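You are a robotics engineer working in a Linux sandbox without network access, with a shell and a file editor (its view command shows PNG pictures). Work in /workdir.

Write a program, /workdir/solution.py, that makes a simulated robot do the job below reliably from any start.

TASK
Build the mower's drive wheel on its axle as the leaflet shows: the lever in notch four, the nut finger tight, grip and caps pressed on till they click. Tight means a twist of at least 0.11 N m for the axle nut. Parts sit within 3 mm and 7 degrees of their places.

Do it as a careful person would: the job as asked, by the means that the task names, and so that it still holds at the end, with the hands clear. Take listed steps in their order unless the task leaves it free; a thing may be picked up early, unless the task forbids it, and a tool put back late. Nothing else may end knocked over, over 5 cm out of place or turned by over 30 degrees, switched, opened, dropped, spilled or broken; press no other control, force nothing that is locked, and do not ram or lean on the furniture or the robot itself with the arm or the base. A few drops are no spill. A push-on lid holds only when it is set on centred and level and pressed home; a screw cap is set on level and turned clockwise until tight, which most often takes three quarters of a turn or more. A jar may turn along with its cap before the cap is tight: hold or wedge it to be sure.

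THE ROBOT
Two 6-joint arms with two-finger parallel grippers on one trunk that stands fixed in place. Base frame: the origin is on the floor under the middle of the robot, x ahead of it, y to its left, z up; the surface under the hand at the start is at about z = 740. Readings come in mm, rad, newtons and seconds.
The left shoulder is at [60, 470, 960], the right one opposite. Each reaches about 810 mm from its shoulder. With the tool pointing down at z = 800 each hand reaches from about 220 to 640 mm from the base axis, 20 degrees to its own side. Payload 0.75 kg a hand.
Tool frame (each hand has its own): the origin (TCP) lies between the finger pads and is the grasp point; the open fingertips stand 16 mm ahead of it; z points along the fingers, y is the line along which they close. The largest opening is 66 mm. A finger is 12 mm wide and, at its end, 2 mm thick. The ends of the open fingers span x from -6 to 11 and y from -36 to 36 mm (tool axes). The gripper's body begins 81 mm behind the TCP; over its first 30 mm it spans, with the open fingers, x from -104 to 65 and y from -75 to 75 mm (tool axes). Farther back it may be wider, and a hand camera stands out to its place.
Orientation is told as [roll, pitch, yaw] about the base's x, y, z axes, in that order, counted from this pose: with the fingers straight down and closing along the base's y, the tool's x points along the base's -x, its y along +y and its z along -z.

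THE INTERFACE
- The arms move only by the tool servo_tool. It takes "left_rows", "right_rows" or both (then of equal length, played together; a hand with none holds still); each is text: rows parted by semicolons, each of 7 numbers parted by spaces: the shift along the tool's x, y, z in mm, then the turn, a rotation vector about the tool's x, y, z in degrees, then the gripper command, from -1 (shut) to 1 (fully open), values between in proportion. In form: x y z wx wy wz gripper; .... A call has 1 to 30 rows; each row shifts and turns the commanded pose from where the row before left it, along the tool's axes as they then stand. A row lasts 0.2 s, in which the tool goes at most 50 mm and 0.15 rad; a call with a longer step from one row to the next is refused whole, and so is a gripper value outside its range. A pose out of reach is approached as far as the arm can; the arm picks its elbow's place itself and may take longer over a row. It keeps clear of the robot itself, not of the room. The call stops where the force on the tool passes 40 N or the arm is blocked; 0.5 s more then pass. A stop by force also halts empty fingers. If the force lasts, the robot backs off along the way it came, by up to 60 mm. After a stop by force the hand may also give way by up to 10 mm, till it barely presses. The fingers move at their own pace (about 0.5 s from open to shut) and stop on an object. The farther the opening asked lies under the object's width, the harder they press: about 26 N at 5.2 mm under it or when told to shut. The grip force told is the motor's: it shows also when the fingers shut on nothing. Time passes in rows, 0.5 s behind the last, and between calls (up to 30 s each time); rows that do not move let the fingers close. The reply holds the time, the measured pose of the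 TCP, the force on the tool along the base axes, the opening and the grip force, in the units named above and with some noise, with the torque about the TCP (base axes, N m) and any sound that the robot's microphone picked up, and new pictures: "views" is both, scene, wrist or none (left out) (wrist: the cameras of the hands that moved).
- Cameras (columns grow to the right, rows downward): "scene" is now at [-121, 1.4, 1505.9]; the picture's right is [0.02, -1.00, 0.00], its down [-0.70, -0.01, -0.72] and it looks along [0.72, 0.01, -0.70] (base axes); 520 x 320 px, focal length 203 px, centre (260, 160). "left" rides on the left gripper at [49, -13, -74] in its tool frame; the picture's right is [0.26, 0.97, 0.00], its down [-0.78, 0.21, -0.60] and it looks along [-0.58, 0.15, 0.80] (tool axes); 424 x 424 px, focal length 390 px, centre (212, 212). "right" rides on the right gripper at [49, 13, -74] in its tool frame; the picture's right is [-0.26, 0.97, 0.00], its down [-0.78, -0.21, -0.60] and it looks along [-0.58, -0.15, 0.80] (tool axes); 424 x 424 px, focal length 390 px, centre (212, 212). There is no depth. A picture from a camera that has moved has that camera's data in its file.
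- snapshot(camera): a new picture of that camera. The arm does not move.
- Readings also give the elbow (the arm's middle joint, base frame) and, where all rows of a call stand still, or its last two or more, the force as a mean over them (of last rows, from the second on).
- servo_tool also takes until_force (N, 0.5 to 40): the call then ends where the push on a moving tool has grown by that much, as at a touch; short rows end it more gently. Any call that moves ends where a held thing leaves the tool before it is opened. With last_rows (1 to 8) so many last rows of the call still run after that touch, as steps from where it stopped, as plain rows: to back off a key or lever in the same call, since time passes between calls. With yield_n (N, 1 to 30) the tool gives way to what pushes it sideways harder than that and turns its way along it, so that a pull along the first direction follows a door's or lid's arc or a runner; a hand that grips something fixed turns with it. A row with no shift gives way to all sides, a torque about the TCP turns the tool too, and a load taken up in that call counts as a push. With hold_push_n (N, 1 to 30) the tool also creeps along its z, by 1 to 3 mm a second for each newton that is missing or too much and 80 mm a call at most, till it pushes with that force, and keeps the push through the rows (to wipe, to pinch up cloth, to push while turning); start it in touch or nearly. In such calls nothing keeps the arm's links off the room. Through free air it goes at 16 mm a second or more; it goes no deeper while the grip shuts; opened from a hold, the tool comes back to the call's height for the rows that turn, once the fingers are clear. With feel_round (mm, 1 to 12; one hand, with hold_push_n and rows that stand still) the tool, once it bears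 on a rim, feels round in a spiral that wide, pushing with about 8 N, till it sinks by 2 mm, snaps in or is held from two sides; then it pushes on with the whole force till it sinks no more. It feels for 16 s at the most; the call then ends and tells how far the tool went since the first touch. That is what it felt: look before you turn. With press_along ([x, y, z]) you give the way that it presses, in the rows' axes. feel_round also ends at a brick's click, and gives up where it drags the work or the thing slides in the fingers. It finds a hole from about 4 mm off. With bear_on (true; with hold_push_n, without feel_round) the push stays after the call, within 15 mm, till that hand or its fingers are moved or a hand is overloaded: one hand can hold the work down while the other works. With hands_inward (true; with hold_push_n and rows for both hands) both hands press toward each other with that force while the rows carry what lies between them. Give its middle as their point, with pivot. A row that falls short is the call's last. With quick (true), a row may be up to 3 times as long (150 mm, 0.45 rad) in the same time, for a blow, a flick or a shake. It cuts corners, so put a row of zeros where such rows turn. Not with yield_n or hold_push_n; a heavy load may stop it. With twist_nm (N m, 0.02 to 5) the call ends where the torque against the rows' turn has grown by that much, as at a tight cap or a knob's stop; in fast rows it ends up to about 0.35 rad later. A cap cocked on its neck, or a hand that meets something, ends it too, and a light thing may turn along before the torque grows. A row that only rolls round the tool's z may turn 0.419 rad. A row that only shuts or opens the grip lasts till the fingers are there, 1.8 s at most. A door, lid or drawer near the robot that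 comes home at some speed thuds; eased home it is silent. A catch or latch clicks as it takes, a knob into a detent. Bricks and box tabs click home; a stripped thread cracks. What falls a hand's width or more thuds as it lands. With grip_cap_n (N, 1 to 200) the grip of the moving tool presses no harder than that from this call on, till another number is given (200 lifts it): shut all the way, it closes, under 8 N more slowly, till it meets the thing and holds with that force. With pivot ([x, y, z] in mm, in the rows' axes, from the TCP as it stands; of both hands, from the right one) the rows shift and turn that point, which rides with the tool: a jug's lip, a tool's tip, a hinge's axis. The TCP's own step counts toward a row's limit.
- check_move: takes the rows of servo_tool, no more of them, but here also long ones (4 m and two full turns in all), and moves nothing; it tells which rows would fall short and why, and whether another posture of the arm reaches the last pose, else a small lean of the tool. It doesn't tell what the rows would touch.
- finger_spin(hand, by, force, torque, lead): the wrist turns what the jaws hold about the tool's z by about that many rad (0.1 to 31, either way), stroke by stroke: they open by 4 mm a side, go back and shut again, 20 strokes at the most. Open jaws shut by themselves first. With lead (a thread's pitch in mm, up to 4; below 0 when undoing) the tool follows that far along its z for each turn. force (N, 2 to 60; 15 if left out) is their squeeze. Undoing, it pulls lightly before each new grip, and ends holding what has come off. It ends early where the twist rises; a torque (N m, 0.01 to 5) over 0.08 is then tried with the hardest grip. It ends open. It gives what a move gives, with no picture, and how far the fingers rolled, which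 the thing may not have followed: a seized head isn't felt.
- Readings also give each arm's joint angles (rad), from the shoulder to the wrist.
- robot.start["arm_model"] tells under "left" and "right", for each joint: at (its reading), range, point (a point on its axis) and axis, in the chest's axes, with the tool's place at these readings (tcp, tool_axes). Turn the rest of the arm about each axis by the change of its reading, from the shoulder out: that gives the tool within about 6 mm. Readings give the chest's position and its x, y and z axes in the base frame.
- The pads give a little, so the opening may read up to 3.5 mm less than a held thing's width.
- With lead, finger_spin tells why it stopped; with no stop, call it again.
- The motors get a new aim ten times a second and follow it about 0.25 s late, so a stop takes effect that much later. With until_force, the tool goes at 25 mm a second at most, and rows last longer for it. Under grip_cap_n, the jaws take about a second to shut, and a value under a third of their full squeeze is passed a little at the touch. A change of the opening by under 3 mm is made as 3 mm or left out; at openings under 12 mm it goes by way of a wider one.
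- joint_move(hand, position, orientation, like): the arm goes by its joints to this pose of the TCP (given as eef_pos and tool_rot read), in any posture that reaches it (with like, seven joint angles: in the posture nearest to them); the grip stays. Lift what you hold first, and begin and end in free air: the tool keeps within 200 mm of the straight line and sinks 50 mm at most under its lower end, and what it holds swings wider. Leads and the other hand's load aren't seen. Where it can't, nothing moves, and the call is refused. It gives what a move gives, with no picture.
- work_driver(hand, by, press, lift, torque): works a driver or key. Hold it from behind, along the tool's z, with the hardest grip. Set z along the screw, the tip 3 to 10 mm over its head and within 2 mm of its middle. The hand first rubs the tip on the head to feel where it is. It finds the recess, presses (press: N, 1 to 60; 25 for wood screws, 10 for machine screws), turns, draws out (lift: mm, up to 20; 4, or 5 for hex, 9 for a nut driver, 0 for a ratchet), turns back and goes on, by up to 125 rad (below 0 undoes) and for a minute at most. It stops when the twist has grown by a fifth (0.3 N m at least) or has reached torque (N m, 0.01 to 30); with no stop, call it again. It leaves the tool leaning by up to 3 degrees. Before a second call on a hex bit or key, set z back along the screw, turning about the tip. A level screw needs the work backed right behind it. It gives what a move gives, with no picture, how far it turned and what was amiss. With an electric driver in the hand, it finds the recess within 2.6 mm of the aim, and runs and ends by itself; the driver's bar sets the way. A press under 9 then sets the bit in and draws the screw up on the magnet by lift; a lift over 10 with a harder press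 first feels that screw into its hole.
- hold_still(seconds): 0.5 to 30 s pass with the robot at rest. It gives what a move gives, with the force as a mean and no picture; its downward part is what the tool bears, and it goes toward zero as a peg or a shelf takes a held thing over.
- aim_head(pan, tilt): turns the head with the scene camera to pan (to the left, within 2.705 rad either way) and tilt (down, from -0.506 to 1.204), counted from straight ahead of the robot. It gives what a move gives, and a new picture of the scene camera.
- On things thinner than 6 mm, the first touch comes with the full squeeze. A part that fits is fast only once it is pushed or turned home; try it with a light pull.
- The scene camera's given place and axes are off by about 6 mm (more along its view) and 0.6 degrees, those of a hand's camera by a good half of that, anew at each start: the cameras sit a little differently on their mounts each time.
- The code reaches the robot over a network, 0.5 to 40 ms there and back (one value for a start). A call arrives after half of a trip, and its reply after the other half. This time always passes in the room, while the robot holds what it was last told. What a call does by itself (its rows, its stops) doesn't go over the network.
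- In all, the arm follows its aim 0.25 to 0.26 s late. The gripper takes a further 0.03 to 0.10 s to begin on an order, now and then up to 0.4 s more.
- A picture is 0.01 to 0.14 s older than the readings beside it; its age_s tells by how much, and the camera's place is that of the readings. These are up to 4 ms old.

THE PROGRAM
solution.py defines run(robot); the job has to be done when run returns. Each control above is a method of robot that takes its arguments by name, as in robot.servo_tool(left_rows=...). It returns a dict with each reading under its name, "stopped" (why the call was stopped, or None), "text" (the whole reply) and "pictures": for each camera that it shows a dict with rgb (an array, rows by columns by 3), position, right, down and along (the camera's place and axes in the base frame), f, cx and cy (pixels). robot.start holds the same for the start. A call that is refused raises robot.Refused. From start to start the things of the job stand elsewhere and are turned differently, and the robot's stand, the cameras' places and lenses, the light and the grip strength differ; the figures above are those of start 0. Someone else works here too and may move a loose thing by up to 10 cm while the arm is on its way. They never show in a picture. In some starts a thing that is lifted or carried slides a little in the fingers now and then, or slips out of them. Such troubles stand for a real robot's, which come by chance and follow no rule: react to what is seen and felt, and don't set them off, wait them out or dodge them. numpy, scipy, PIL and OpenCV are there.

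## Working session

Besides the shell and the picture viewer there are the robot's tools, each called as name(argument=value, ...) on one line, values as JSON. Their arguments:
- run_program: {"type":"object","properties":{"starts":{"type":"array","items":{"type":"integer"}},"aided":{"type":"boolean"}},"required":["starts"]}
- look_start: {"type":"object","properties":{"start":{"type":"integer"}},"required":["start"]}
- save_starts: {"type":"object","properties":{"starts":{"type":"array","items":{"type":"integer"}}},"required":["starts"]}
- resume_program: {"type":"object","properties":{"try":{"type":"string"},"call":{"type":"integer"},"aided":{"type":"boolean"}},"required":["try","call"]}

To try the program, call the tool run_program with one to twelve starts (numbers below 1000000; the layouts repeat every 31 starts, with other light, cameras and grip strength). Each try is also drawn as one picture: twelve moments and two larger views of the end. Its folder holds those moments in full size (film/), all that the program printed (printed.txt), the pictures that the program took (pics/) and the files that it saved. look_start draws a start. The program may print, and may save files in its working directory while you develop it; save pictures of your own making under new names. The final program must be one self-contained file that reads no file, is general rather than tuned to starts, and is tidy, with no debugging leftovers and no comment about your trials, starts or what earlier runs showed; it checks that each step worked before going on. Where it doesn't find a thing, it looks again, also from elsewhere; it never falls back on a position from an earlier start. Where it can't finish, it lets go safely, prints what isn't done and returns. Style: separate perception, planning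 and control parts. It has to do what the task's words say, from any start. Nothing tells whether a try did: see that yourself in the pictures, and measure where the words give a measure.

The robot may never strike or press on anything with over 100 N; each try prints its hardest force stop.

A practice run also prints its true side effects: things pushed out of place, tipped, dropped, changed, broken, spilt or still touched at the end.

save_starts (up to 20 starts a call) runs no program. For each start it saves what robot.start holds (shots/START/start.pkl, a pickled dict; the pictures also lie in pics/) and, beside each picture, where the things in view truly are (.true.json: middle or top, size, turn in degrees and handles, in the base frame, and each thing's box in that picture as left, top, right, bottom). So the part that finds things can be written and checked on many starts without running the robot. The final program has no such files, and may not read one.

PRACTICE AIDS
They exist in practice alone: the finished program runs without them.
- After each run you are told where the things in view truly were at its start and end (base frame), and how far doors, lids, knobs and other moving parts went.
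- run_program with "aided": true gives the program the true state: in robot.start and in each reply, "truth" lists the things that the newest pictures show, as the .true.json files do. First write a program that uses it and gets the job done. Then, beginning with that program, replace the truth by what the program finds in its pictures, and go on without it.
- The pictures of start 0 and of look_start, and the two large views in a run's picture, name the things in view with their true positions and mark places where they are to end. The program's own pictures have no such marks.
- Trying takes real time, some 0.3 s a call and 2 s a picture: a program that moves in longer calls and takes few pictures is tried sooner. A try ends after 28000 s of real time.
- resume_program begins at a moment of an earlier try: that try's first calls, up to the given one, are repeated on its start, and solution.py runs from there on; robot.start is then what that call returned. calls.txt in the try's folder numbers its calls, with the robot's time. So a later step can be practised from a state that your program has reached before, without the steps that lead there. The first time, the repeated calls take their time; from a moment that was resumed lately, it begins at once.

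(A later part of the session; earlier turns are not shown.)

```bash
cd /workdir && grep -l "not in the fingers" runs/0*/printed.txt | wc -l; ls -d runs/0*_start* | wc -l; for f in $(grep -l "not in the fingers" runs/0*/printed.txt); do echo "$(dirname $f | cut -d/ -f2): $(grep -v '^Stopping' $f | cut -c1-48 | tr '\n' '|' | cut -c1-230)"; done | tail -50
```

```text
46
203
012_start3: the bronze bushing is not in the fingers, which |the bronze bushing is not in the fingers, which |Traceback (most recent call last):|  File "solution.py", line 1981, in run|    try: _run(Spy(robot))|         ~~~~^^^^^^^^^^^^|  Fil
013_start3: the height lever is not in the fingers, which st|Traceback (most recent call last):|  File "solution.py", line 1981, in run|    try: _run(Spy(robot))|         ~~~~^^^^^^^^^^^^|  File "solution.py", line 1949, in run|    build(scou
022_start0: the ball bearing stands 13 mm above its seat|the ball bearing is not in the fingers, which st|
022_start10: the spacer sleeve is not where it was|the drive wheel does not show on its shaft|the axle nut is not in the fingers, which stand |the axle nut is not in the fingers, which stand |the axle nut is not in the fingers, which stand |th
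022_start17: the ball bearing stands 8 mm above its seat|the ball bearing is not in the fingers, which st|the ball bearing is not in the fingers, which st|the axle nut is not in the fingers, which stand |the axle nut is not in the fingers, whi
022_start5: the ball bearing stands 33 mm above its seat|the pinion gear is not in the fingers, which sta|the ball bearing stands 4 mm above its seat|the axle nut is not in the fingers, which stand |
022_start6: the height lever is not in the fingers, which st|the lever grip is not where it was|the ball bearing is not in the fingers, which st|the ball bearing does not show on its shaft|no way to take the ball bearing|no way to take the ba
023_start10: the steel washer is not in the fingers, which st|the hub cap is not where it was|the hub cap does not show on its shaft|the hub cap is not found|the hub cap is not found|the hub cap is not found|the hub cap is not found|the hub ca
023_start11: the dust shield is not where it was|the ball bearing is not in the fingers, which st|the hub cap does not show on its shaft|the hub cap is not found|the hub cap is not found|the hub cap is not found|the hub cap is not found|the hu
023_start14: the pinion gear is not in the fingers, which sta|the fingers do not get hold of the nut on the ax|the axle nut is not found|the axle nut is not found|the axle nut is not found|the axle nut is not found|the axle nut is not found|th
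023_start20: the steel washer is not in the fingers, which st|the steel washer is not in the fingers, which st|the steel washer is not in the fingers, which st|the steel washer is not in the fingers, which st|the steel washer is not in the fin
023_start6: the hub cap is not where it was|the drive wheel is not in the fingers, which sta|The wheel is built.|
023_start7: the height lever is not in the fingers, which st|the dust shield sticks 22 mm above its seat|The wheel is built.|
023_start9: the dust shield is not in the fingers, which sta|The wheel is built.|
029_start2: the bronze bushing is not in the fingers, which |the right arm was stopped on its way: stopped in|the right arm was stopped on its way: stopped in|the right arm was stopped on its way: stopped in|The wheel is built.|
031_start40: the dust shield is not in the fingers, which sta|The wheel is built.|
031_start43: the height lever is not in the fingers, which st|the height lever is not found|the height lever is not found|the height lever is not found|Not done: height lever, bronze bushing, dust shi|
031_start45: the lever grip is not where it was|the ball bearing is not in the fingers, which st|the ball bearing is not found|the ball bearing is not found|the ball bearing is not found|Not done: ball bearing, steel washer, axle nut, |
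031_start48: the ball bearing is not in the fingers, which st|The wheel is built.|
032_start43: the pinion gear is not in the fingers, which sta|The wheel is built.|
032_start45: the dust shield is not in the fingers, which sta|The wheel is built.|
032_start50: the pinion gear is not found|the pinion gear is not found|the pinion gear is not in the fingers, which sta|the pinion gear is not found|Not done: pinion gear, pinion cap, drive wheel, |
032_start63: the spacer sleeve is not in the fingers, which s|the drive wheel is not where it was|the drive wheel is not in the fingers, which sta|the ball bearing is not found|the ball bearing is not found|there is no way to take the ball bea
032_start69: the height lever is not where it was|the lever grip does not go onto its shaft|the lever grip does not go onto its shaft|the lever grip does not go onto its shaft|the lever grip does not go onto its shaft|the lever grip does not g
032_start72: the ball bearing is not where it was|the steel washer is not in the fingers, which st|the steel washer is not in the fingers, which st|the steel washer is not in the fingers, which st|the steel washer is not in the fingers, which 
034_start43: the height lever is not in the fingers, which st|The wheel is built.|
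039_start100: the ball bearing is not in the fingers, which st|The wheel is built.|
039_start113: the bronze washer stands 27 mm above its seat|the bronze washer stands 27 mm above its seat|the bronze washer stands 27 mm above its seat|the bronze washer is not in the fingers, which s|The wheel is built.|
039_start94: the lever grip sits askew in the fingers|the steel washer is not where it was|the steel washer is not in the fingers, which st|the right arm was stopped: stopped in row 11 (ri|the right arm was stopped: stopped in row 6 (rig|the s
039_start95: the height lever is not in the fingers, which st|The wheel is built.|
040_start129: the right arm was stopped: stopped in row 13 (ri|the dust shield is not in the fingers, which sta|the lever grip is not where it was|The wheel is built.|
040_start136: the drive wheel is not in the fingers, which sta|The wheel is built.|
040_start139: the drive wheel is not in the fingers, which sta|The wheel is built.|
041_start161: the spacer sleeve is not in the fingers, which s|the pinion gear is not in the fingers, which sta|the steel washer is not in the fingers, which st|the steel washer stands 5 mm above its seat|the steel washer does not show on its s
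041_start172: the bronze bushing is not where it was|the ball bearing is not in the fingers, which st|The wheel is built.|
041_start174: the drive wheel is not in the fingers, which sta|The wheel is built.|
041_start175: the height lever sticks 86 mm above its seat|there is nowhere to put the height lever|there is nowhere to put the height lever|there is nowhere to put the height lever|the height lever is not in the fingers, which st|the height le
043_start23: the lever grip is not in the fingers, which stan|The wheel is built.|
043_start26: the height lever is not in the fingers, which st|the pinion gear is not in the fingers, which sta|The wheel is built.|
044_start139: the height lever is not in the fingers, which st|The wheel is built.|
045_start226: the height lever is not in the fingers, which st|The wheel is built.|
045_start230: the height lever is not where it was|the steel washer is not in the fingers, which st|the steel washer is not found|the steel washer is not found|the steel washer is not found|Not done: steel washer, axle nut, hub cap|
045_start245: the height lever is not where it was|the pinion gear is not in the fingers, which sta|The wheel is built.|
053_start251: the drive wheel is not in the fingers, which sta|The wheel is built.|
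053_start252: the lever grip is not where it was|the ball bearing is not in the fingers, which st|The wheel is built.|
053_start253: the dust shield is not in the fingers, which sta|the dust shield is not found|the dust shield is not found|the dust shield is not found|Not done: dust shield, lever grip, ball bearing,|
```

```bash
cd /workdir && cat src/45_grasp.py | head -c 22000
```

```text
def lookouts(gauge, obstacles):
    """Postures from which to search the table, with their cameras' poses."""
    bearing, out, turn, lean = grid(np.radians(np.arange(-80, 81, 10)), np.arange(200, 561, 60),
                                    np.radians([-60, -30, 0, 30, 60]), np.radians([-30, -15, 0]))
    places = np.c_[out * np.cos(bearing), out * np.sin(bearing), 0 * out + TABLE + 215]
    places += gauge.linkage.shoulder * (1, 1, 0)
    poses = pose(places, tool_axes(bearing + turn, lean))
    q = gauge.linkage.joints(poses)
    good = in_reach(q) & (abs(places[:, 1]) < 620)
    good[good] = clearance(poses[good], *hand_points(OPENING), obstacles) > 20
    return q[good], poses[good] @ gauge.mount


class SearchPlan:
    """Chooses one view after another, each the one that shows most of what is still unseen.

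    When all has been seen, a new round begins from other postures.
    """

    def __init__(self, gauges, cells, worth, obstacles):
        self.cells, self.worth, self.round = cells, worth, 0
        self.unseen = np.ones(len(cells), bool)
        self.options = [(side, q, camera) for side, gauge in zip(HANDS, gauges)
                        for q, camera in zip(*lookouts(gauge, obstacles))]
        self.sides = np.array([side for side, _, _ in self.options])
        self.postures = np.array([q for _, q, _ in self.options])
        sights = {side: gauge.open_hand() for side, gauge in zip(HANDS, gauges)}
        self.shows = np.array([in_good_sight(camera, sights[side], cells) for side, _, camera in self.options])

    def left(self):  #D
        return self.round, int(self.unseen.sum())  #D

    def gain(self, view):
        return (in_good_sight(view.camera, view, self.cells) & self.unseen) @ self.worth

    def tick_off(self, view):
        self.unseen &= ~in_good_sight(view.camera, view, self.cells)

    def next_view(self, side, joints):
        gains = self.shows @ (self.worth * self.unseen)
        if gains.max() < 2.5 * self.worth.min():
            self.round += 1
            self.unseen[:] = True
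            gains = self.shows @ self.worth
        if self.round > 1:
            return None
        way = np.where(self.sides == side, abs((self.postures - joints) * JOINT_ARMS).max(1), 1500 if side else 0)
        best = int(np.argmax(gains / (1 + way / 1200 + 0.1 * strain(self.postures))))
        self.shows[(self.sides == self.sides[best]) & (abs(self.postures - self.postures[best]).max(1) < 0.3)] = False
        return self.options[best][:2]


# ====================================================================== planning: grasps and moves

GRASP_TURNS = np.radians(np.arange(0, 360, 15))
GRASP_LEANS = np.radians(np.r_[-180:30:7.5, 30:60:2.5, 60:180:7.5])   # finer where the arm reaches farthest
FINGER_GAP = 6.0
SET_DOWN_COST = 4.0


def fingertip(lean):
    """The point of the fingers' ends that is laid on a part's axis, and how far above their lowest corner it is."""
    sine = np.sin(lean)
    aside, back = 3.0 * np.clip(sine / 0.45, -1, 1), 4.0 * np.clip((abs(sine) - 0.7) / 0.3, 0, 1)
    return np.stack([3.15 + aside, 0 * sine, 16.3 - back], -1), (5.05 - abs(aside)) * abs(sine)


def grasp(kind, turn, lean):
    """The tool's pose in the frame of the part that it holds."""
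    if kind.endwise:
        across = turn_z(turn) @ turn_x(np.copysign(math.pi / 2, lean))
        return pose(kind.low * UP, across) @ pose((-3.15, 0, 0.75 * kind.radius - 16.3))
    tip, above = fingertip(lean)
    height = kind.height / 2 + (kind.low + above - kind.height / 2) * np.clip(2 * np.cos(lean), -1, 1)
    return pose(np.stack([kind.at + 0 * height, 0 * height, height], -1), tool_axes(turn, lean)) @ pose(-tip)


def pose_costs(linkage, tools, opening, obstacles, lift, lenient=False):
    """What it costs to stand at each tool pose and to rise from it by `lift`; infinite where that can't be done.

    Plans keep some reserve, which is given up (`lenient`) as a last resort, or once the part is in the fingers.
    """
    costs = np.full(tools.shape[:-2], np.inf)
    low, high = linkage.joints(tools), linkage.joints(shifted(tools, lift * UP))
    reserve = 0.0 if lenient else 1.0
    good = in_reach(low, reserve) & in_reach(high, reserve) & (abs(low - high).max(-1) < 1.1 - 0.2 * reserve)
    good &= (abs(tools[..., 2, 1]) < 0.25 - 0.13 * reserve) & (tools[..., 2, 2] < -0.36 - 0.14 * reserve)
    if good.any():
        points, room = hand_points(opening)
        tight = clearance(tools[good], points, room, obstacles)
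        wide = clearance(tools[good], points[room > 3], room[room > 3], obstacles)
        cramped = sum(cost * (clearance(tools[good], *finger_points(opening, spare), obstacles) < 0)
                      for spare, cost in ((2, 4), (4, 1.5), (7, 0.4)))
        lean, slant = np.arccos(-tools[good][:, 2, 2]), np.arccos(-tools[good][:, 2, :3] @ unit((-46, 0, 88)))
        awkward = np.maximum(strain(low[good]), strain(high[good])) * 0.5 + 2 * lean ** 2 + 0.4 * slant ** 2
        narrow = np.maximum(0, 1 - wide / 10) + cramped + np.maximum(0, -tight)
        costs[good] = np.where(tight > 2.5 * reserve - 2.5, awkward + narrow, np.inf)
    return costs


@dataclass(eq=False)
class Station:
    """A pose of a part. For each arm and grasp: the cost of holding it there, and that of taking it up from there."""
    hold: Kind
    pose: np.ndarray
    holding: np.ndarray
    taking: np.ndarray
    rest: Rest = None


def held_out(linkage, tools):
    """How far from the shoulder the weight of the hand and its load hangs."""
    return np.linalg.norm((tools[..., :3, 3] - 80 * tools[..., :3, 2] - linkage.shoulder)[..., :2], axis=-1)


def station(linkages, hold, T, obstacles, lift, rest=None, floor=0.0):
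    """The wheel is so heavy that a stretched arm can only lower it, and one stretched farther can't even hold it."""
    turn, lean = np.meshgrid(GRASP_TURNS, GRASP_LEANS, indexing="ij")
    tools = shifted(T @ grasp(hold, turn, lean), max(0, TABLE + floor + 0.3 - T[2, 3] - hold.low) * UP)
    costs = np.min([[pose_costs(linkage, tools, hold.width + 2 * FINGER_GAP, obstacles, lift, lenient) + 9 * lenient
                     for linkage in linkages] for lenient in ([False] if rest else [False, True])], axis=0)
    out = np.array([held_out(linkage, tools) for linkage in linkages]) * (hold is WHEEL)
    costs += 2 * np.sin(lean) ** 2 * (hold is WHEEL) + 2.5 * hold.endwise
    taking = costs + np.interp(out, (555, 585, 600, 650), (0, 1, 5, 60))
    if hold.sides and abs(T[2, 2]) > 0.5:
        taking[:, abs(wrap(GRASP_TURNS, TURN / hold.sides)) > 0.01] += np.inf if hold.keyed else 20
    return Station(hold, T, costs + np.interp(out, (570, 610, 640, 680), (0, 1, 8, 50)), taking, rest)


def link(source, target):
    """The cost of the best single carry between two stations, with its arm and grasp."""
    total = source.taking + (target.holding if source.hold.keyed else target.holding.min(1, keepdims=True))
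    best = np.unravel_index(np.argmin(total), total.shape)
    return total[best], best


@dataclass
class Move:
    """One carry of a part: to its seat, or, with a `rest`, to a place on the table from which it is taken anew."""
    cost: float
    side: str
    hold: Kind
    frame: np.ndarray         # the part as it is to be built in, in the frame in which it was seen
    grasp: np.ndarray
    target: np.ndarray
    rest: Rest = None


def free_places(bench, rest, obstacles, count):
    """Poses for a part on free table, spread over the stretch where the arms work. A wide one may overhang a little."""
    middle = rest.middle[:2]
    outline = footprint(rest.bulk, 14, 12.0)
    borne = np.linalg.norm(outline[:, :2] - middle, axis=1) < 75
    known = cKDTree(bench.cells[bench.is_table, :2])
    cells = bench.cells[bench.is_table & (abs(bench.cells[:, 1]) < 480) & (bench.cells[:, 0] < 660)]
    turns = np.arange(8) * TURN / 8 if rest.period == TURN else np.zeros(1)
    poses = (pose(cells[:, None], turn_z(turns)) @ pose((*-middle, 0))).reshape(-1, 4, 4)
    placed, middles = carry(poses, outline), np.repeat(cells, len(turns), axis=0)
    room = np.min([bulk.gaps(placed).min(-1) for bulk in obstacles], axis=0)
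    on_table = (known.query(placed[:, borne, :2])[0] < bench.CELL).all(-1)
    for_fingers = max(10, 64 - rest.bulk[0].radius)
    worth, chosen = np.where(on_table & (room > 0), np.minimum(room, for_fingers), -np.inf), []
    for side in np.resize((0, 0, -1, 0, 0, 1) if count > 12 else (0, -1, 1), count):
        best = np.argmax(worth - 0.2 * np.linalg.norm(middles - (380, 260 * side, TABLE), axis=1))
        away = np.linalg.norm(middles - middles[best], axis=1)
        chosen += list(poses[(away < 1) & np.isfinite(worth)])
        worth[away < 55] = -np.inf
    return chosen


def sources_of(linkages, part, hold, obstacles):
    """The stations at which a part can be taken as it lies; a grasp that has failed on it costs more."""
    frames = [np.eye(4)] + [pose(hold.height * UP, turn_x(math.pi))] * (hold.reversible and part.rest.lying)
    frames += list(pose(R=turn_z(np.radians([5, 10])))) * (not hold.period and not part.rest.lying)
    sources = [station(linkages, hold, part.pose @ frame, obstacles, 40, floor=part.rest.floor) for frame in frames]
    for source in sources:
        axes = (source.pose @ grasp(hold, *np.meshgrid(GRASP_TURNS, GRASP_LEANS, indexing="ij")))[..., :3, :3]
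        for side, failed in part.failed_grasps:
            source.taking[HANDS.index(side)] += 3 * ((axes * failed).sum((-1, -2)) > 2.75)
    return sources


def gap_to(part, bulks):
    outline = carry(part.mark.pose, footprint(part.rest.bulk, 0, 8.0))
    return min(bulk.gaps(outline).min() for bulk in bulks)


def next_move(linkages, bench, part, step, keep_off=()):
    """The first carry of the cheapest way to bring a part to its seat; None if there is none.

    With `keep_off`, the way leads by a place on the table that is clear of those bulks.
    The wheel needs so much room that its way may lead by a place from which other parts have to be cleared.
    """
    kind = part.kind
    movable = [other for other in bench.parts if kind is WHEEL and other is not part and not other.rest.stays]
    others = bench.obstacles(part, *movable) + (part.bulk if part.rest.stays else []) + list(keep_off)

    def stop_at(hold, rest, T):
        own = [bulk.placed(T) for bulk in rest.bulk]
        stop = station(linkages, hold, T @ rest.frame, others + own, 40, rest)
        stop.holding += 1.5 * sum(gap_to(other, own) < 20 for other in movable)
        stop.holding += 3 * kind.flat + 3 * (rest.lying and kind.height < kind.radius)
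        return stop

    seat = shifted(bench.fixture.pose @ bench.seat(step), step.short * UP)
    goal = station(linkages, kind, seat, others + [bulk.placed(seat) for bulk in kind.bulk],
                   step.depth - step.short + 16)
    holds = [kind, LEVER_BY_POST] if kind is LEVER else [kind] + [by_ends(kind)] * (part.rest.lying and not kind.flat)
    sources = [source for hold in holds for source in sources_of(linkages, part, hold, bench.obstacles())]
    ways = [(*link(source, goal), source, goal) for source in sources if source.hold is kind and not keep_off]
    if all(way[0] > SET_DOWN_COST + 2 for way in ways):
        stops = [{hold: stop_at(hold, rest, T) for hold in holds}
                 for rest in [upright(kind)] + [on_side(kind)] * part.rest.lying
                 for T in free_places(bench, rest, others, 9 if rest.period == TURN else 24)]
        onward = [link(stop[kind], goal)[0] for stop in stops]
        ready = [(stops[i], onward[i]) for i in np.argsort(onward)[:10]]
        for stop, cost in zip(stops, onward):
            cost = min(cost, *(link(stop[hold], then[hold])[0] + SET_DOWN_COST + last
                               for then, last in ready for hold in holds))
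            for source in sources:
                first, how = link(source, stop[source.hold])
                ways.append((first + SET_DOWN_COST + cost, how, source, stop[source.hold]))
    ways = [way for way in ways if np.isfinite(way[0])]
    if not ways:
        return None
    cost, (arm, turn, lean), source, target = min(ways, key=lambda way: way[0])
    return Move(cost, HANDS[arm], source.hold, inverse(part.pose) @ source.pose,
                grasp(source.hold, GRASP_TURNS[turn], GRASP_LEANS[lean]), target.pose, target.rest)


def best_push(linkages, bench, part, starts, ends, wishes):
    """The arm's side, and the tool's poses for the best of some pushes with shut fingers; None if none can be made."""
    turn, lean, push = grid(GRASP_TURNS, np.radians(np.arange(-45, 46, 7.5)), range(len(starts)))
    first, last = (pose(places[push], tool_axes(turn, lean)) @ pose(-fingertip(lean)[0]) for places in (starts, ends))
    for lenient in (False, True):
        costs = np.array([pose_costs(linkage, first, 0, bench.obstacles(), 40, lenient) + wishes[push]
                          + pose_costs(linkage, last, 0, bench.obstacles(part), 40, lenient) for linkage in linkages])
        arm, best = np.unravel_index(np.argmin(costs), costs.shape)
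        if np.isfinite(costs[arm, best]):
            return HANDS[arm], first[best], last[best]
    return None


def toppling_push(linkages, bench, lever):
    """The push that takes the lever off its edge."""
    along, start = grid((25, 45, 65, 85, 105), (16, 22))
    starts, ends = (carry(lever.pose, np.c_[along, 0 * along, across]) * (1, 1, 0) + (TABLE + 13) * UP
                    for across in (start, -16 + 0 * start))
    return best_push(linkages, bench, lever, starts, ends, abs(along - 65) / 40)


def freeing_push(linkages, bench, part):
    """The push that takes a part toward more room and better reach, and keeps it on the table."""
    middle, outline = part.middle * (1, 1, 0), carry(part.mark.pose, footprint(part.rest.bulk, 0, 4.0))
    ways = np.pad(arc(1, 0, 345, 24), ((0, 0), (0, 1)))
    behind = middle + ways * ((outline - middle) @ ways.T).min(0)[:, None] + (TABLE + part.rest.floor + 4) * UP
    places = outline + ways[:, None, None] * np.array([0, 10, 25, 40])[:, None, None] + (part.rest.floor + 3) * UP
    room = np.min([bulk.gaps(places).min(-1) for bulk in bench.obstacles(part)], axis=0)
    off_table = cKDTree(bench.cells[bench.is_table, :2]).query((middle + 80 * ways)[:, :2])[0] > bench.CELL
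    out = np.min([np.hypot(*(middle + 25 * ways - linkage.shoulder).T[:2]) for linkage in linkages], axis=0)
    wishes = 0.1 * np.maximum(out, 550) - 0.3 * np.minimum(room[:, 2], 25) + 8 * off_table
    wishes[room.min(1) < np.minimum(room[:, 0], 3) - 1.5] = np.inf
    return best_push(linkages, bench, part, np.vstack([behind - 8 * ways, behind - 13 * ways]),
                     np.tile(behind + 25 * ways, (2, 1)), np.tile(wishes, 2))


def way_out(kind, T, obstacles):
    """The shortest level shift that takes a part from under whatever overhangs it."""
    outline = carry(T, footprint(kind.bulk, -2, 8.0))
    shifts = [np.zeros(3)] + [np.r_[way, 0] for length in (10, 20, 30, 45) for way in arc(length, 0, 330, 12)]
    free = (shift for shift in shifts if all(bulk.gaps(outline + shift).min() > 0 for bulk in obstacles))
    return next(free, shifts[0])


def in_the_way(linkages, bench, part, coming):
    """Whether some bulks that are to come would cover a part, or make it hard to take."""
    gap = gap_to(part, coming)
    if not 8 < gap < 130:
        return gap <= 8
    for without in ([], [other for other in bench.parts if other is not part]):
        now, then = (station(linkages, part.kind, part.pose, bench.obstacles(*without) + more, 40).taking.min()
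                     for more in ([], coming))
        if np.isfinite(now):
            break
    return then > now + 2


def room_making_move(linkages, bench, part, keep_off=()):
    """A neighbour but for which a part could be taken, and the move that takes it aside; None if there is none."""
    keep_off = [Round(90, TABLE + 2, part.middle[:2]), *keep_off]
    for other in [other for other in bench.parts if other is not part and gap_to(part, other.bulk) < 130]:
        sources = sources_of(linkages, part, part.kind, bench.obstacles(other))
        if any(np.isfinite(source.taking).any() for source in sources):
            move = next_move(linkages, bench, other, bench.step_for(other.kind), keep_off)
            if move:
                return other, move
    return None


def best_turn(linkage, joints, kind, target, held, obstacles, lift):
    """The target pose of a held part, turned about its own axis to suit the arm; None if no turn does.

    A long roll of the wrist from the present `joints` tips the part on its way, which a heavy one doesn't bear.
    """
    turns = np.zeros(1) if kind.keyed else np.radians(np.arange(0, 360, 5))
    targets = target @ pose(R=turn_z(turns))
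    own = [bulk.placed(target) for bulk in kind.bulk] if target[2, 2] > 0.9 else []
    tools = shifted(targets @ inverse(held), 2 * UP)
    costs = pose_costs(linkage, tools, kind.width + FINGER_GAP, obstacles + own, lift, lenient=True)
    costs += (0.15 if kind is WHEEL else 0.03) * (linkage.joints(tools, LEAST_BEND)[:, 5] - joints[5]) ** 2
    return targets[np.argmin(costs)] if np.isfinite(costs.min()) else None


def spare_place(linkage, joints, bench, rest, held):
    """A free place where an arm can put what it holds, and best take it up again; None if there is none."""
    obstacles, best = bench.obstacles(), (math.inf, None)
    for T in free_places(bench, rest, obstacles, 24):
        place = best_turn(linkage, joints, rest.kind, T @ rest.frame, held, obstacles, 25)
        if place is not None:
            cost = min(99, station([linkage], rest.kind, place, obstacles, 40).taking.min())
            best = min(best, (cost, place), key=lambda option: option[0])
        if best[0] < 4:
            break
    return best[1]


def second_grasp(linkages, bench, step, tried):
    """The arm's side and the tool's pose to take a part anew on its shaft, across the directions that were tried."""
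    T = levelled(bench.fixture.pose @ bench.built[step])
    costs = station(linkages, step.kind, T, bench.obstacles(), 30).taking
    for closing in tried:
        costs = costs + 2.5 * ((T[:3, :3] @ turn_z(GRASP_TURNS))[..., 1] @ closing)[:, None] ** 2
    arm, turn, lean = np.unravel_index(np.argmin(costs), costs.shape)
    if np.isinf(costs[arm, turn, lean]):
        return None
    return HANDS[arm], T @ grasp(step.kind, GRASP_TURNS[turn], GRASP_LEANS[lean])


def tamping_pose(linkages, bench, step, busy):
    """The arm's side, the tool's axes and the point of its fingertips with which to press a part home.

    Upright fingers keep a part level. One that is cocked is righted by a finger on its high side.
    """
    T = bench.fixture.pose @ bench.built[step]
    top = carry(bench.fixture.pose @ bench.seat(step), (step.kind.height + 3) * UP)
    turn, lean = grid(GRASP_TURNS, np.radians(np.r_[-50:-10:5, -10:10:2.5, 10:51:5]))
    tips = np.c_[3.15 + 4.2 * np.clip(np.sin(lean) / 0.15, -1, 1), 0 * lean, 16.3 + 0 * lean]
    tools = pose(top, tool_axes(turn, lean)) @ pose(-tips)
    wish = (8 if step.tamp and step.tight else 3) * abs(lean) + 0.5 * (abs(lean) > 0.01)
    if step.tamp:
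        across = np.cross(unit(T[:3, 2] * (1, 1, 0)), UP)
        wish += np.interp(tilt_of(T), (0.03, 0.1), (0, 6)) * (tools[:, :3, 1] @ across) ** 2
    for lenient in (False, True):
        costs = np.array([pose_costs(linkage, tools, step.kind.width + 8 if step.tamp else 0, bench.obstacles(step),
                                     step.depth + 10, lenient) + wish + 0.8 * (side != busy)
                          for side, linkage in zip(HANDS, linkages)])
        arm, best = np.unravel_index(np.argmin(costs), costs.shape)
        if np.isfinite(costs[arm, best]):
            return HANDS[arm], tools[best, :3, :3], tips[best]
    return None


@dataclass
class Sweep:
    """How an arm turns the nut: with the tool leaning so much, and heading anywhere from `first` down to `last`."""
    side: str
    lean: float
    first: float
    last: float
    OPENING = NUT.width + 11


def best_sweep(linkages, bench, step, tried):
    """The most upright and widest sweep that an arm can make round the nut, other than those that were tried."""
    seat, options = carry(bench.fixture.pose, step.seat[:3, 3]), []
    for side, linkage in zip(HANDS, linkages):
        turns = linkage.bearing(seat) + np.radians(np.arange(180, -181, -5))
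        for lean in np.radians(np.arange(-45, 46, 5)):
            tools = pose(seat, turn_z(turns)) @ grasp(NUT, 0.0, lean)
            costs = np.minimum(*(pose_costs(linkage, tools, Sweep.OPENING, bench.obstacles(), 25, lenient) + 4 * lenient
                                 for lenient in (False, True)))
            costs += 6 * abs(lean) + sum(3 for sweep in tried if sweep.side == side and abs(sweep.lean - lean) < 0.1)
            for count in (14, 26, 38):
                worst = sliding_window_view(costs, count).max(-1)
                start = np.argmin(worst)
                options.append((worst[start] + 54 / count, Sweep(side, lean, turns[start], turns[start + count - 1])))
    cost, sweep = min(options, key=lambda option: option[0])
    return sweep if np.isfinite(cost) else None


def held_points(kind, held):
    """Points on a held part in the tool's frame."""
    under = footprint(kind.bulk, 0, 10.0)
    return carry(held, np.vstack([under, under[::3] + min(kind.height, kind.bulk[0].top) * UP]))
```

```bash
cd /workdir && sed -n 1,195p src/20_fit.py | head -c 11000; cat src/12_bulk.py
```

```text
# ====================================================================== perception: pictures and edge fits

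def sample(image, pixels):
    """The image at any array of pixel places, interpolated."""
    flat = (pixels.reshape(-1, 2) - 0.5).astype(np.float32)
    rows = 1 + len(flat) // 1024
    grid = np.resize(flat, (rows, 1024, 2))
    values = cv2.remap(image, grid, None, cv2.INTER_LINEAR, borderMode=cv2.BORDER_REPLICATE)
    return values.reshape(rows * 1024, -1)[:len(flat)].reshape(pixels.shape[:-1] + image.shape[2:])


def edge_maps(tone):
    """How well each pixel passes for an edge, for eight directions of its normal."""
    gx, gy = (cv2.Sobel(tone, cv2.CV_32F, dx, 1 - dx, scale=0.19) for dx in (1, 0))
    xx, xy, yy = (cv2.transform(product, np.ones((1, 3))) for product in (gx * gx, gx * gy, gy * gy))
    maps = []
    for angle in np.arange(8) * math.pi / 8:
        c, s = math.cos(angle), math.sin(angle)
        across = c * c * xx + 2 * c * s * xy + s * s * yy
        maps.append(cv2.GaussianBlur(across / (4 * (xx + yy) - 3 * across + 0.5 ** 2), (0, 0), 1.0))
    return np.array(maps)


def direction_bins(normals):
    return np.round(np.arctan2(normals[..., 1], normals[..., 0]) * 8 / math.pi).astype(int) % 8


class View:
    """A picture with the pose of its camera, and the bodies (shape, pose) known to stand in the way."""

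    def __init__(self, picture, camera=None, screens=()):
        self.rgb = np.asarray(picture["rgb"])
        self.focal = float(picture["f"])
        self.centre = np.array([picture["cx"], picture["cy"]], float)
        self.size = np.array(self.rgb.shape[1::-1])
        self.camera = camera_pose(picture) if camera is None else camera
        self.screens = list(screens)
        self.tone = cv2.GaussianBlur(np.sqrt(self.rgb.astype(np.float32) + 6), (0, 0), 0.6)

    @cached_property
    def edge_maps(self):
        return edge_maps(self.tone)

    @property
    def eye(self):
        return self.camera[:3, 3]

    def project(self, points):
        local = carry(inverse(self.camera), points)
        return local[..., :2] / np.maximum(local[..., 2:], 1.0) * self.focal + self.centre

    def rays(self, pixels):
        flat = (np.asarray(pixels, float) - self.centre) / self.focal
        return unit(np.concatenate([flat, np.ones_like(flat[..., :1])], -1) @ self.camera[:3, :3].T)

    def on_level(self, pixels, height):
        rays = self.rays(pixels)
        return self.eye + rays * (height - self.eye[2]) / np.minimum(rays[..., 2:], -1e-3)

    def framed(self, pixels, margin=3):
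        return ((pixels > margin) & (pixels < self.size - margin)).all(-1)

    def unhidden(self, points, bodies):
        shown = np.ones(len(points), bool)
        way = self.eye - points
        reach, ray = np.linalg.norm(way, axis=1), unit(way)
        for shape, T in bodies:
            if shown.any():
                shown[shown] = shape.hit(T, points[shown], ray[shown]) > reach[shown] - 15
        return shown

    def sees(self, points, bodies=()):
        """Which points are in the picture and hidden by no known body."""
        shown = self.framed(self.project(points))
        shown[shown] = self.unhidden(points[shown], [*bodies, *self.screens])
        return shown

    def normals(self, points, tangents):
        along = unit(self.project(points + 0.05 * tangents) - self.project(points))
        return np.stack([-along[..., 1], along[..., 0]], -1)

    def contrast(self, pixels, normals, steps):
        """The colour step across each edge sample, at each of `steps` pixels along its normal."""
        line = np.r_[steps[0] - 1, steps[0] - 0.5, steps, steps[-1] + 0.5, steps[-1] + 1]
        places = pixels[:, None] + line[:, None] * normals[:, None]
        aside = np.c_[normals[:, 1], -normals[:, 0]][:, None]
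        tone = sum(sample(self.tone, places + k * aside) for k in (-1.2, 0, 1.2)) / 3
        return np.linalg.norm(tone[:, 3:-1] - tone[:, 1:-3], axis=-1)


def camera_pose(picture):
    axes = np.array([picture["right"], picture["down"], picture["along"]], float).T
    left, _, right = np.linalg.svd(axes)
    return pose(picture["position"], left @ right)


@dataclass
class Fit:
    """A pose found in a picture.

    `support` is the share of `count` edge samples that the picture bears out, and `weakest` that share for the
    direction in which it is least. `unbiased` is the pose by the picture alone, and `weight` tells how firmly
    the picture holds it.
    """
    pose: np.ndarray
    support: float = 0.0
    weakest: float = 0.0
    count: int = 0
    weight: np.ndarray = field(default_factory=lambda: np.zeros((6, 6)))
    unbiased: np.ndarray = None


def visible_edges(view, shape, T, bodies=(), pitch=3.0):
    spacing = pitch * norm(view.eye - T[:3, 3]) / view.focal
    points, tangents = shape.edges(T, view.eye, spacing)
    shown = view.sees(carry(T, points), [(shape, T), *bodies])
    return points[shown], tangents[shown]


def share_in_sight(view, shape, T, bodies=()):
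    """The share of a shape's near side that is in the picture and behind nothing else."""
    points = carry(T, shape.edges(T, view.eye, 4.0)[0])
    points = points[view.unhidden(points, [(shape, T)])]
    return float(view.sees(points, bodies).mean()) if len(points) else 0.0


def match_edges(view, points, tangents, reach):
    """For each edge sample: its pixel, its normal, how far off the picture's edge lies, and that edge's worth."""
    pixels, normals = view.project(points), view.normals(points, tangents)
    steps = np.arange(-math.ceil(reach) - 1, math.ceil(reach) + 1.1, 0.5)
    contrast = view.contrast(pixels, normals, steps)
    left, middle, right = contrast[:, :-2], contrast[:, 1:-1], contrast[:, 2:]
    worth = middle ** 2 / (middle ** 2 + 0.45 ** 2) * ((middle >= left) & (middle > right))
    best = np.argmax(worth * middle ** 0.3 * np.exp(-0.5 * (steps[1:-1] / (0.6 * reach)) ** 2), axis=1)
    row = np.arange(len(points))
    left, middle, right = left[row, best], middle[row, best], right[row, best]
    gap = steps[1:-1][best] + 0.25 * np.clip((right - left) / np.maximum(2 * middle - left - right, 1e-6), -1, 1)
    return pixels, normals, gap, worth[row, best]


def pixel_rates(view, points, normals, origin):
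    """How fast each sample moves along its normal as the shape shifts, and turns about its origin."""
    local = carry(inverse(view.camera), points)
    slope = np.c_[normals, -(normals * local[:, :2]).sum(1) / local[:, 2]] * view.focal / local[:, 2:]
    slope = slope @ view.camera[:3, :3].T
    return np.c_[slope, np.cross(points - origin, slope)]


def weights(*spread):
    return np.diag(1 / np.array(spread, float) ** 2)


def fit_edges(view, shape, start, prior, expected=None, bodies=(), reaches=(5, 3, 2, 1.5)):
    """Moves a shape from `start` onto the picture's edges; `prior` weighs its offset from `expected`."""
    T, expected = start, start if expected is None else expected
    for reach in reaches:
        own, own_tangents = visible_edges(view, shape, T, bodies)
        if len(own) < 12:
            return Fit(start)
        for _ in range(3):
            points = carry(T, own)
            _, normals, gap, worth = match_edges(view, points, own_tangents @ T[:3, :3].T, reach)
            rates = pixel_rates(view, points, normals, T[:3, 3])
            step = np.zeros(6)
            for _ in range(3):
                trust = worth / (1 + ((gap - rates @ step) / (0.35 * reach)) ** 2) / (0.9 * reach) ** 2
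                weight = rates.T @ (rates * trust[:, None])
                step = np.linalg.solve(weight + prior, rates.T @ (trust * gap) - prior @ offset(T, expected))
            T = nudged(T, step)
    borne_out = worth * np.exp(-0.5 * ((gap - rates @ step) / 0.8) ** 2)
    facing = (normals @ arc(1, 0, 157.5, 8).T) ** 4
    return Fit(T, float(borne_out.mean()), float((borne_out @ facing / (facing.sum(0) + 0.5)).min()), len(own), weight,
               nudged(T, np.linalg.solve(weight + 0.02 * prior, prior @ offset(T, expected))))


def seek(view, shape, T, radius, bodies=(), stride=2):
    """The shape slid across the picture, by up to `radius` pixels, to where its edges match best."""
    own, tangents = visible_edges(view, shape, T, bodies, pitch=4.0)
    if len(own) < 12:
        return T
    thin = slice(None, None, 1 + len(own) // 400)
    points, tangents = carry(T, own[thin]), tangents[thin] @ T[:3, :3].T
    pixels, normals = view.project(points).astype(int), view.normals(points, tangents)
    way = direction_bins(normals)
    span = int(radius // stride) * stride
    maps = np.pad(view.edge_maps, ((0, 0), (span, span), (span, span)), constant_values=0.15)
    score = sum(maps[w, v:v + 2 * span + 1:stride, u:u + 2 * span + 1:stride] for w, (u, v) in zip(way, pixels))
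    shifts = np.arange(-span, span + 1, stride)
    score = score * (1 - 0.12 * (shifts[:, None] ** 2 + shifts ** 2) / radius ** 2)
    row, column = np.unravel_index(np.argmax(score), score.shape)
    middle = pixels.mean(0)
    R = swing(view.rays(middle), view.rays(middle + (shifts[column], shifts[row])))
    return shifted(T, (R - np.eye(3)) @ (points.mean(0) - view.eye))



class Round:
    """The room that an upright disc or ring takes, from the table up to `top`."""

    def __init__(self, radius, top, at=(0, 0), inner=-math.inf):
        self.radius, self.top, self.at, self.inner = radius, top, np.array(at, float), inner

    def placed(self, T):
        at = carry(T, [*self.at, self.top])
        return Round(self.radius, at[2], at[:2], self.inner)

    def gaps(self, points):
        out = np.hypot(points[..., 0] - self.at[0], points[..., 1] - self.at[1])
        return np.maximum(np.maximum(out - self.radius, self.inner - out), points[..., 2] - self.top)


class Block:
    """The room that a convex outline takes, from the table up to `top`, less what some planes cut off."""

    def __init__(self, corners, top, cuts=()):
        self.corners, self.top, self.cuts = np.array(corners, float), top, np.reshape(cuts, (-1, 4))
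        self.at = self.corners.mean(0)
        self.radius = float(np.linalg.norm(self.corners - self.at, axis=1).max())
        self.sides = ConvexHull(self.corners).equations

    def placed(self, T):
        corners = carry(T, np.c_[self.corners, np.full(len(self.corners), self.top)])
        return Block(corners[:, :2], corners[:, 2].max(), self.cuts @ inverse(T))

    def gaps(self, points):
        x, y, z = np.moveaxis(points, -1, 0).copy()
        gaps = reduce(np.maximum, (a * x + b * y + c for a, b, c in self.sides), z - self.top)
        return reduce(np.maximum, (a * x + b * y + c * z + d for a, b, c, d in self.cuts), gaps)


def oblong(x0, x1, y0, y1):
    return [(x0, y0), (x1, y0), (x1, y1), (x0, y1)]


def footprint(bulks, margin, spacing):
    """Points of the plane z = 0 that cover some bulks, widened by a margin."""
    points = []
    for bulk in bulks:
        if isinstance(bulk, Round):
            for radius in np.arange(bulk.radius + margin, 0, -spacing):
                points.append(arc(radius, 0, 360, 2 + math.ceil(TURN * radius / spacing), bulk.at)[1:])
        else:
            low, high = bulk.corners.min(0) - margin, bulk.corners.max(0) + margin
            points.append(np.transpose(grid(*(np.linspace(a, b, 1 + math.ceil((b - a) / spacing))
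                                              for a, b in zip(low, high)))))
    return np.pad(np.vstack(points), ((0, 0), (0, 1)))
```

```bash
cd /workdir && cat dev/opt_odd.py; sed -n 1,140p dev/devtail.py | head -c 7000; ls runs/053_start253/keep | head -30 | tr '\n' ' '
```

```text
PEEK=True
def ODD(job,step):
    r=int(LOG[0][2]['left_eef_pos'][0]*10)%5
    return [{},{},{4:'side',7:'side',8:'inv'},{3:'inv',8:'side',10:'side',11:'side'},{1:'side',6:'side',7:'side',13:'inv'}][r].get(STEPS.index(step))


import pickle as _pk, traceback as _tb, os as _os
np.set_printoptions(precision=1,suppress=True,linewidth=200)
LOG=[];MOVES=[];PUSHES=[];PEEK=False;LAST=99;MOST=99;_N=[0,0];_OUT=open('notes.txt','w')
def note(*a): print('%4d'%_N[0],*a,file=_OUT,flush=True)
def show(view,things):
    im=cv2.resize((255*(view.rgb[...,::-1]/255.)**.75).astype('u1'),None,fx=1.5,fy=1.5,interpolation=cv2.INTER_CUBIC)
    for (sh,T),col in zip(things,[(255,255,0),(255,0,255),(0,255,0)]):
        for u,v in view.project(carry(T,visible_edges(view,sh,T,[t for t in things if t[0] is not sh],pitch=5)[0]))*1.5: im[int(v-.5):int(v+1.5),int(u-.5):int(u+1.5)]=col
    im=im[::-1,::-1].copy();cv2.putText(im,str(_N[0]),(5,25),0,.9,(0,255,255),2);_os.makedirs('show',exist_ok=True);_N[1]+=1;cv2.imwrite('show/%04d_%03d.jpg'%tuple(_N),im)
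class Spy:
    def __init__(s,robot): s._r=robot;s.start=robot.start;s.Refused=robot.Refused;LOG.append(('start',{},robot.start))
    def __getattr__(s,name):
        f=getattr(s._r,name)
        def g(**kw):
            r=f(**kw);_N[0]+=1;LOG.append((name,kw,{k:v for k,v in r.items() if k!='pictures'}))
            if r['stopped']: note('STOP',r['stopped'].split('):')[-1].split(';')[0][:90])
            for l in r['text'].split('\n'):
                if 'sound' in l or 'click' in l or 'heard' in l: note('SOUND',l)
            return r
        return g
def savelog(): _pk.dump(LOG,open('log.pkl','wb'));_pk.dump(MOVES,open('moves.pkl','wb'));_pk.dump([p[:3]+({k:v for k,v in p[3].items() if k!='pictures'},)+p[4:] for p in PUSHES],open('pushes.pkl','wb'))
_run=run
_print=print
def print(*a,**k):
    _print(*a,**k)
    if 'file' not in k: note('PRINT',*a)
def run(robot):
    try: _run(Spy(robot))
    except Exception as e: note(_tb.format_exc()[-900:]);_print(repr(e)[:200])
    savelog()

RESUME=None;FORCE=[]
def _named():
    d={k:v for k,v in globals().items() if isinstance(v,Kind)}
    for k,v in list(d.items()): d['up'+k]=upright(v);d['side'+k]=on_side(v)
    d.update({'step%d'%i:s for i,s in enumerate(STEPS)});d.update({'laid%d'%i:s for i,s in enumerate(LAID_OUT)})
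    d.update({'cls'+k:v for k,v in globals().items() if isinstance(v,type) and v.__module__==Kind.__module__})
    return d
import types as _ty
def _rebuild(name): 
    c=globals()[name];return c.__new__(c)
def _enc(o,memo,ids):
    if id(o) in ids: return ('@',ids[id(o)])
    if isinstance(o,Spy): return ('@','robot')
    if id(o) in memo: return ('#',id(o))
    if type(o).__module__==Kind.__module__ and hasattr(o,'__dict__'):
        memo[id(o)]=None;memo[id(o)]=(type(o).__name__,{k:_enc(v,memo,ids) for k,v in o.__dict__.items() if k not in('edge_maps','openness')});return ('#',id(o))
    if isinstance(o,dict): return ('d',[(_enc(k,memo,ids),_enc(v,memo,ids)) for k,v in o.items()])
    if isinstance(o,(list,tuple,set)): return (type(o).__name__,[_enc(v,memo,ids) for v in o])
    return ('v',o)
def checkpoint(scout,tag=''):
    memo={};root=_enc(scout,memo,{id(v):k for k,v in _named().items()})
    _pk.dump((root,memo),open('state_%d.pkl'%_N[0],'wb'));note('CHECKPOINT',tag)
def restore(path,robot):
    root,memo=_pk.load(open(path,'rb'));names=_named();names['robot']=robot
    objs={i:_rebuild(c) for i,(c,_) in memo.items()}
    def dec(e):
        t,v=e
        if t=='@': return names[v]
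        if t=='#': return objs[v]
        if t=='d': return {dec(a):dec(b) for a,b in v}
        if t=='v': return v
        return {'list':list,'tuple':tuple,'set':set}[t](dec(x) for x in v)
    for i,(c,d) in memo.items(): objs[i].__dict__.update({k:dec(v) for k,v in d.items()})
    for o in objs.values():
        if isinstance(o,Bench) and not hasattr(o,'vain_looks'): o.vain_looks=[]
        if isinstance(o,Bench) and not hasattr(o,'board'): o.board=shifted(o.fixture.pose@pose((0,270,0)),(o.fixture.expected-o.fixture.pose)[:3,3])
    return dec(root)
def resumed(robot):
    import glob
    if robot.start['clock']<1: return None
    for path,call,clock,code in FORCE:
        if abs(clock-robot.start['clock'])<3:
            job=restore('/workdir/runs/'+path+'.pkl',robot);_N[0]=call;job.rig.reading=robot.start;bench=job.bench
            exec(code,{**globals(),**locals()});return job
    key='%.1f %s %s'%(robot.start['clock'],np.round(robot.start['left_eef_pos']),np.round(robot.start['right_eef_pos']))
    for f in sorted(glob.glob('/workdir/runs/*/state_*.pkl'),reverse=True)[:400]:
        if RESUME and not any(r in f for r in RESUME): continue
        s=restore(f,robot);r=s.rig.reading
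        if abs(r['clock']-robot.start['clock'])<3 and all(norm(np.array(robot.start[side+'_eef_pos'])-r[side+'_eef_pos'])<1.5 for side in HANDS):
            _N[0]=int(f.split('_')[-1][:-4]);note('resume',f,robot.start['clock']-r['clock'],[np.array(robot.start[side+'_eef_pos'])-r[side+'_eef_pos'] for side in HANDS])
            s.rig.reading=robot.start;return s
    raise RuntimeError('no state '+key)
def truth(rig,*names):
    for t in rig.reading.get('truth',[]):
        if any(n in str(t.get('name')) for n in names): note('   TRUTH',t['centre'],'yaw',t['yaw'],'tilt',t['tilt'],'z',t['foot_top_z'][0]-740)
def keep(tag,view,what,expected,bench,rig):
    kind=getattr(what,'kind',what);_os.makedirs('keep',exist_ok=True)
    ts=[t for t in rig.reading.get('truth',[]) if t['name']==kind.name]
    t=min(ts,key=lambda t:norm(np.array(t['centre'])-expected[:3,3])) if ts else None
    _pk.dump(dict(tag=tag,kind=kind.name,step=STEPS.index(what) if what in STEPS else None,pic=dict(rgb=view.rgb,f=view.focal,cx=view.centre[0],cy=view.centre[1]),camera=view.camera,tool=view.tool,opening=view.opening,expected=expected,
      fixture=bench.fixture.pose,built={STEPS.index(s):T for s,T in bench.built.items()},truth=t),open('keep/%04d_%s.pkl'%(_N[0],tag),'wb'))
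def peek(hand):
    if not PEEK: return
    old=hand.rig.reading;r=hand.rig.call('snapshot',camera=hand.arm.side);hand.rig.reading={**old,'pictures':r['pictures'],'truth':r.get('truth',[])}
    T=hand.part_pose;ts=[t for t in r.get('truth',[]) if t['name']==hand.kind.name]
    if ts:
        t=min(ts,key=lambda t:norm(np.array(t['centre'])-T[:3,3]));note('      true',t['foot_top_z'][0]-740,'tilt',t['tilt'],'yaw',t['yaw'])
    v=hand.arm.view();show(v,[(hand.kind.shape,T)]);keep('peek',v,hand.kind,T,hand.bench,hand.rig);hand.rig.reading=old

ODD={}
def put(job,part,rest):
    b=job.bench;kind=part.kind;lk=job.linkages;others=b.obstacles(part)+(part.bulk if part.rest.stays else []);ways=[]
    srcs=sources_of(lk,part,kind,b.obstacles());rng=np.random.default_rng(_N[0])
    for T in free_places(b,rest,others,9 if rest.period==TURN else 24):
        stop=station(lk,kind,T@rest.frame,others+[k.placed(T) for k in rest.bulk],40,rest)
        for s in srcs: c,how=link(s,stop);ways.append((c+rng.random()*2,how,s,stop))
    cost,(arm,turn,lean),s,t=min(ways,key=lambda w:w[0])
    if not np.isfinite(cost): raise Trouble('meddle: no way')
    job.shift(part,Move(cost,HANDS[arm],kind,inverse(part.pose)@s.pose,gra0083_held.pkl 0086_held.pkl 0102_held.pkl 0104_held.pkl 0118_built.pkl 0133_held.pkl 0135_held.pkl 0180_built.pkl 0193_held.pkl 0304_built.pkl 0306_built.pkl 0310_built.pkl 0428_built.pkl 0430_built.pkl 0434_built.pkl 
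```

```bash
cd /workdir && sed -n 60,120p src/25_calib.py; sed -n 140,175p dev/devtail.py; sed -n 1,40p dev/lib.py | head -c 2500
```

```text
            cv2.fillConvexPoly(mask, cv2.convexHull(corners), 0)
        return cv2.distanceTransform(mask, cv2.DIST_L2, 3)


class Mark:
    """The pose of something that stands still; `prior` weighs its offset from where it was first taken to be."""

    def __init__(self, T, prior=ON_TABLE):
        self.pose = self.expected = T
        self.prior = prior


def softened(view, fit, size):
    """A fit's weight, allowing for what is unknown of the arm's pose and of the shape, which is `size` across."""
    ray = fit.pose[:3, 3] - view.eye
    doubt = np.diag(np.r_[np.full(3, 0.2), np.full(3, 0.001 + 0.4 / size)] ** 2)
    doubt[:3, :3] += np.outer(ray, ray) * (0.2 / size) ** 2
    return fit.weight @ np.linalg.inv(np.eye(6) + doubt @ fit.weight)


class Survey:
    """Finds the errors of both arms and the poses of all marks together, from every sighting so far."""

    def __init__(self, gauges):
        self.gauges, self.sightings = list(gauges), []

    def add(self, view, mark, fit, size):
        self.sightings.append((view.gauge, view.read, mark, inverse(view.camera) @ fit.unbiased,
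                               softened(view, fit, size)))

    def solve(self, rounds=2):
        marks = list(dict.fromkeys(sighting[2] for sighting in self.sightings))
        first = dict(zip(self.gauges, range(0, 24, 12))) | {mark: 24 + 6 * i for i, mark in enumerate(marks)}
        prior = block_diag(*[weights(*Gauge.SPREAD)] * 2, *(mark.prior for mark in marks))
        for _ in range(rounds):
            drift = np.concatenate([gauge.errors for gauge in self.gauges]
                                   + [offset(mark.pose, mark.expected) for mark in marks])
            terms = []
            for gauge, read, mark, seen, weight in self.sightings:
                T = gauge.tool(read) @ gauge.mount @ seen
                columns = np.r_[first[gauge] + np.arange(12), first[mark] + np.arange(6)]
                terms.append((columns, np.hstack([gauge.rates(read, T[:3, 3]), -np.eye(6)]),
                              offset(T, mark.pose), weight))
            step = self.robust_step(terms, prior, drift)
            for gauge in self.gauges:
                gauge.errors = gauge.errors + step[first[gauge]:first[gauge] + 12]
            for mark in marks:
                mark.pose = nudged(mark.pose, step[first[mark]:first[mark] + 6])

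    @staticmethod
    def robust_step(terms, prior, drift):
        trust = np.ones(len(terms))
        for _ in range(4):
            normal, pull = prior.copy(), prior @ drift
            for share, (columns, rates, miss, weight) in zip(trust, terms):
                normal[np.ix_(columns, columns)] += share * rates.T @ weight @ rates
                pull[columns] += share * rates.T @ weight @ miss
            step = -np.linalg.solve(normal, pull)
            left = [(miss + rates @ step[columns], weight) for columns, rates, miss, weight in terms]
            trust = np.array([1 / (1 + miss @ weight @ miss / 12) for miss, weight in left])
        return step
import glob,pickle,json,sys,os,time
def load(upto=99):
    src=''.join(open(f).read() for f in sorted(glob.glob('/workdir/src/*.py')) if int(os.path.basename(f)[:2])<=upto)
    open('/tmp/_all.py','w').write(src)
    exec(compile(src,'/tmp/_all.py','exec'),sys._getframe(1).f_globals)
import numpy as np,cv2
np.set_printoptions(precision=2,suppress=True,linewidth=200)
def pic(path):
    c=json.load(open(path[:-4]+'.json'));c['rgb']=cv2.imread(path)[...,::-1].copy();return c
def draw(view,sets,k=2,box=None,gam=0.75):
    im=(255*(view.rgb[...,::-1]/255.)**gam).astype('u1')
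    x0,y0,x1,y1=[int(v) for v in (box if box is not None else (0,0,im.shape[1],im.shape[0]))]
    pad=400;im=cv2.copyMakeBorder(im,pad,pad,pad,pad,cv2.BORDER_CONSTANT)
    im=cv2.resize(im[y0+pad:y1+pad,x0+pad:x1+pad],None,fx=k,fy=k,interpolation=cv2.INTER_CUBIC)
    cols=[(255,255,0),(255,0,255),(0,255,0),(0,128,255)]
    for i,P in enumerate(sets):
        if len(P)==0: continue
        for u,v in (view.project(P)-[x0,y0])*k:
            if 0<=u<im.shape[1]-1 and 0<=v<im.shape[0]-1:
                im[int(v-.5):int(v-.5)+2,int(u-.5):int(u-.5)+2]=cols[i%4]
    return im
def tile(ims,cols,out='/workdir/v/b.png',scale=1):
    h=max(i.shape[0] for i in ims);w=max(i.shape[1] for i in ims)
    W=np.zeros((h*((len(ims)+cols-1)//cols),w*cols,3),'u1')
    for i,m in enumerate(ims): W[h*(i//cols):h*(i//cols)+m.shape[0],w*(i%cols):w*(i%cols)+m.shape[1]]=m
    if scale!=1: W=cv2.resize(W,None,fx=scale,fy=scale,interpolation=cv2.INTER_AREA)
    cv2.imwrite(out,W)

def scatter(sets,title='',w=500,h=420):
    im=np.full((h,w,3),255,'u1');P=np.vstack(sets);lo,hi=P.min(0),P.max(0);lo,hi=lo-(hi-lo)*.05,hi+(hi-lo)*.05
    f=lambda p:(int((p[0]-lo[0])/(hi[0]-lo[0])*w),int(h-(p[1]-lo[1])/(hi[1]-lo[1])*h))
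    for k in (0,1):
        st=10**np.floor(np.log10((hi[k]-lo[k])/3));st*=5 if (hi[k]-lo[k])/st>20 else 2 if (hi[k]-lo[k])/st>10 else 1
        for v in np.arange(np.ceil(lo[k]/st),hi[k]/st)*st:
            a,b=lo.copy(),hi.copy();a[k]=b[k]=v;cv2.line(im,f(a),f(b),(120,)*3 if abs(v)<1e-9 else (220,)*3,1);x,y=f(a);cv2.putText(im,'%g'%round(v,6),(x+2,y-3),0,.4,(0,0,0),1)
    for S,c in zip(sets,[(200,0,0),(0,0,220),(0,150,0),(0,150,200),(150,0,150)]*3):
        for p in S: cv2.circle(im,f(p),2,c,-1)
    cv2.putText(im,title,(40,18),0,.6,(0,0,0),1);return im
```

```bash
cd /workdir && sed -n 1,59p src/25_calib.py; python3 dev/sh.py 053_start253 300 440 3 420
```

```text
# ====================================================================== perception: calibration

ON_TABLE = weights(30, 30, 0.25, 0.002, 0.002, 0.4)


class Gauge:
    """Turns one arm's readings into true poses, by the errors of its joints and of its camera's mount."""

    SPREAD = np.r_[0.02, 0.015, 0.02, 0.04, 0.04, 0.04, 4, 4, 4, 0.006, 0.006, 0.006]

    def __init__(self, linkage, tool, picture):
        self.linkage, self.picture = linkage, picture
        self.given_mount = inverse(tool) @ camera_pose(picture)
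        self.errors = np.zeros(12)

    @property
    def trim(self):
        return self.errors[:6]

    @property
    def mount(self):
        return nudged(self.given_mount, self.errors[6:])

    def tool(self, read):
        return self.linkage.tool(read + self.trim)

    def open_hand(self):
        """A view that tells what the open fingers hide."""
        return HandView(self.picture, self, np.zeros(6), OPENING)

    def rates(self, read, point):
        """How a point seen by the camera shifts and turns with each error."""
        tool = self.tool(read)
        axes, lever = tool[:3, :3], point - (tool @ self.mount)[:3, 3]
        by_mount = np.block([[axes, np.cross(axes.T, lever).T], [np.zeros((3, 3)), axes]])
        return np.hstack([self.linkage.rates(read + self.trim, point), by_mount])


class HandView(View):
    """A picture of a hand's camera, placed by that arm's gauge."""

    def __init__(self, picture, gauge, read, opening):
        super().__init__(picture)
        self.gauge, self.read, self.opening = gauge, read, opening
        self.place()

    def place(self):
        self.tool = self.gauge.tool(self.read)
        self.camera = self.tool @ self.gauge.mount
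        self.screens = [(finger_shape(self.opening), self.tool)]

    @cached_property
    def openness(self):
        """For each pixel, how many pixels it is from the fingers and the picture's border."""
        mask = np.pad(np.ones(self.size[::-1] - 2, np.uint8), 1)
        for finger in self.screens[0][0].solids:
            corners = self.project(carry(self.tool, finger.corners)).astype(np.int32)
```

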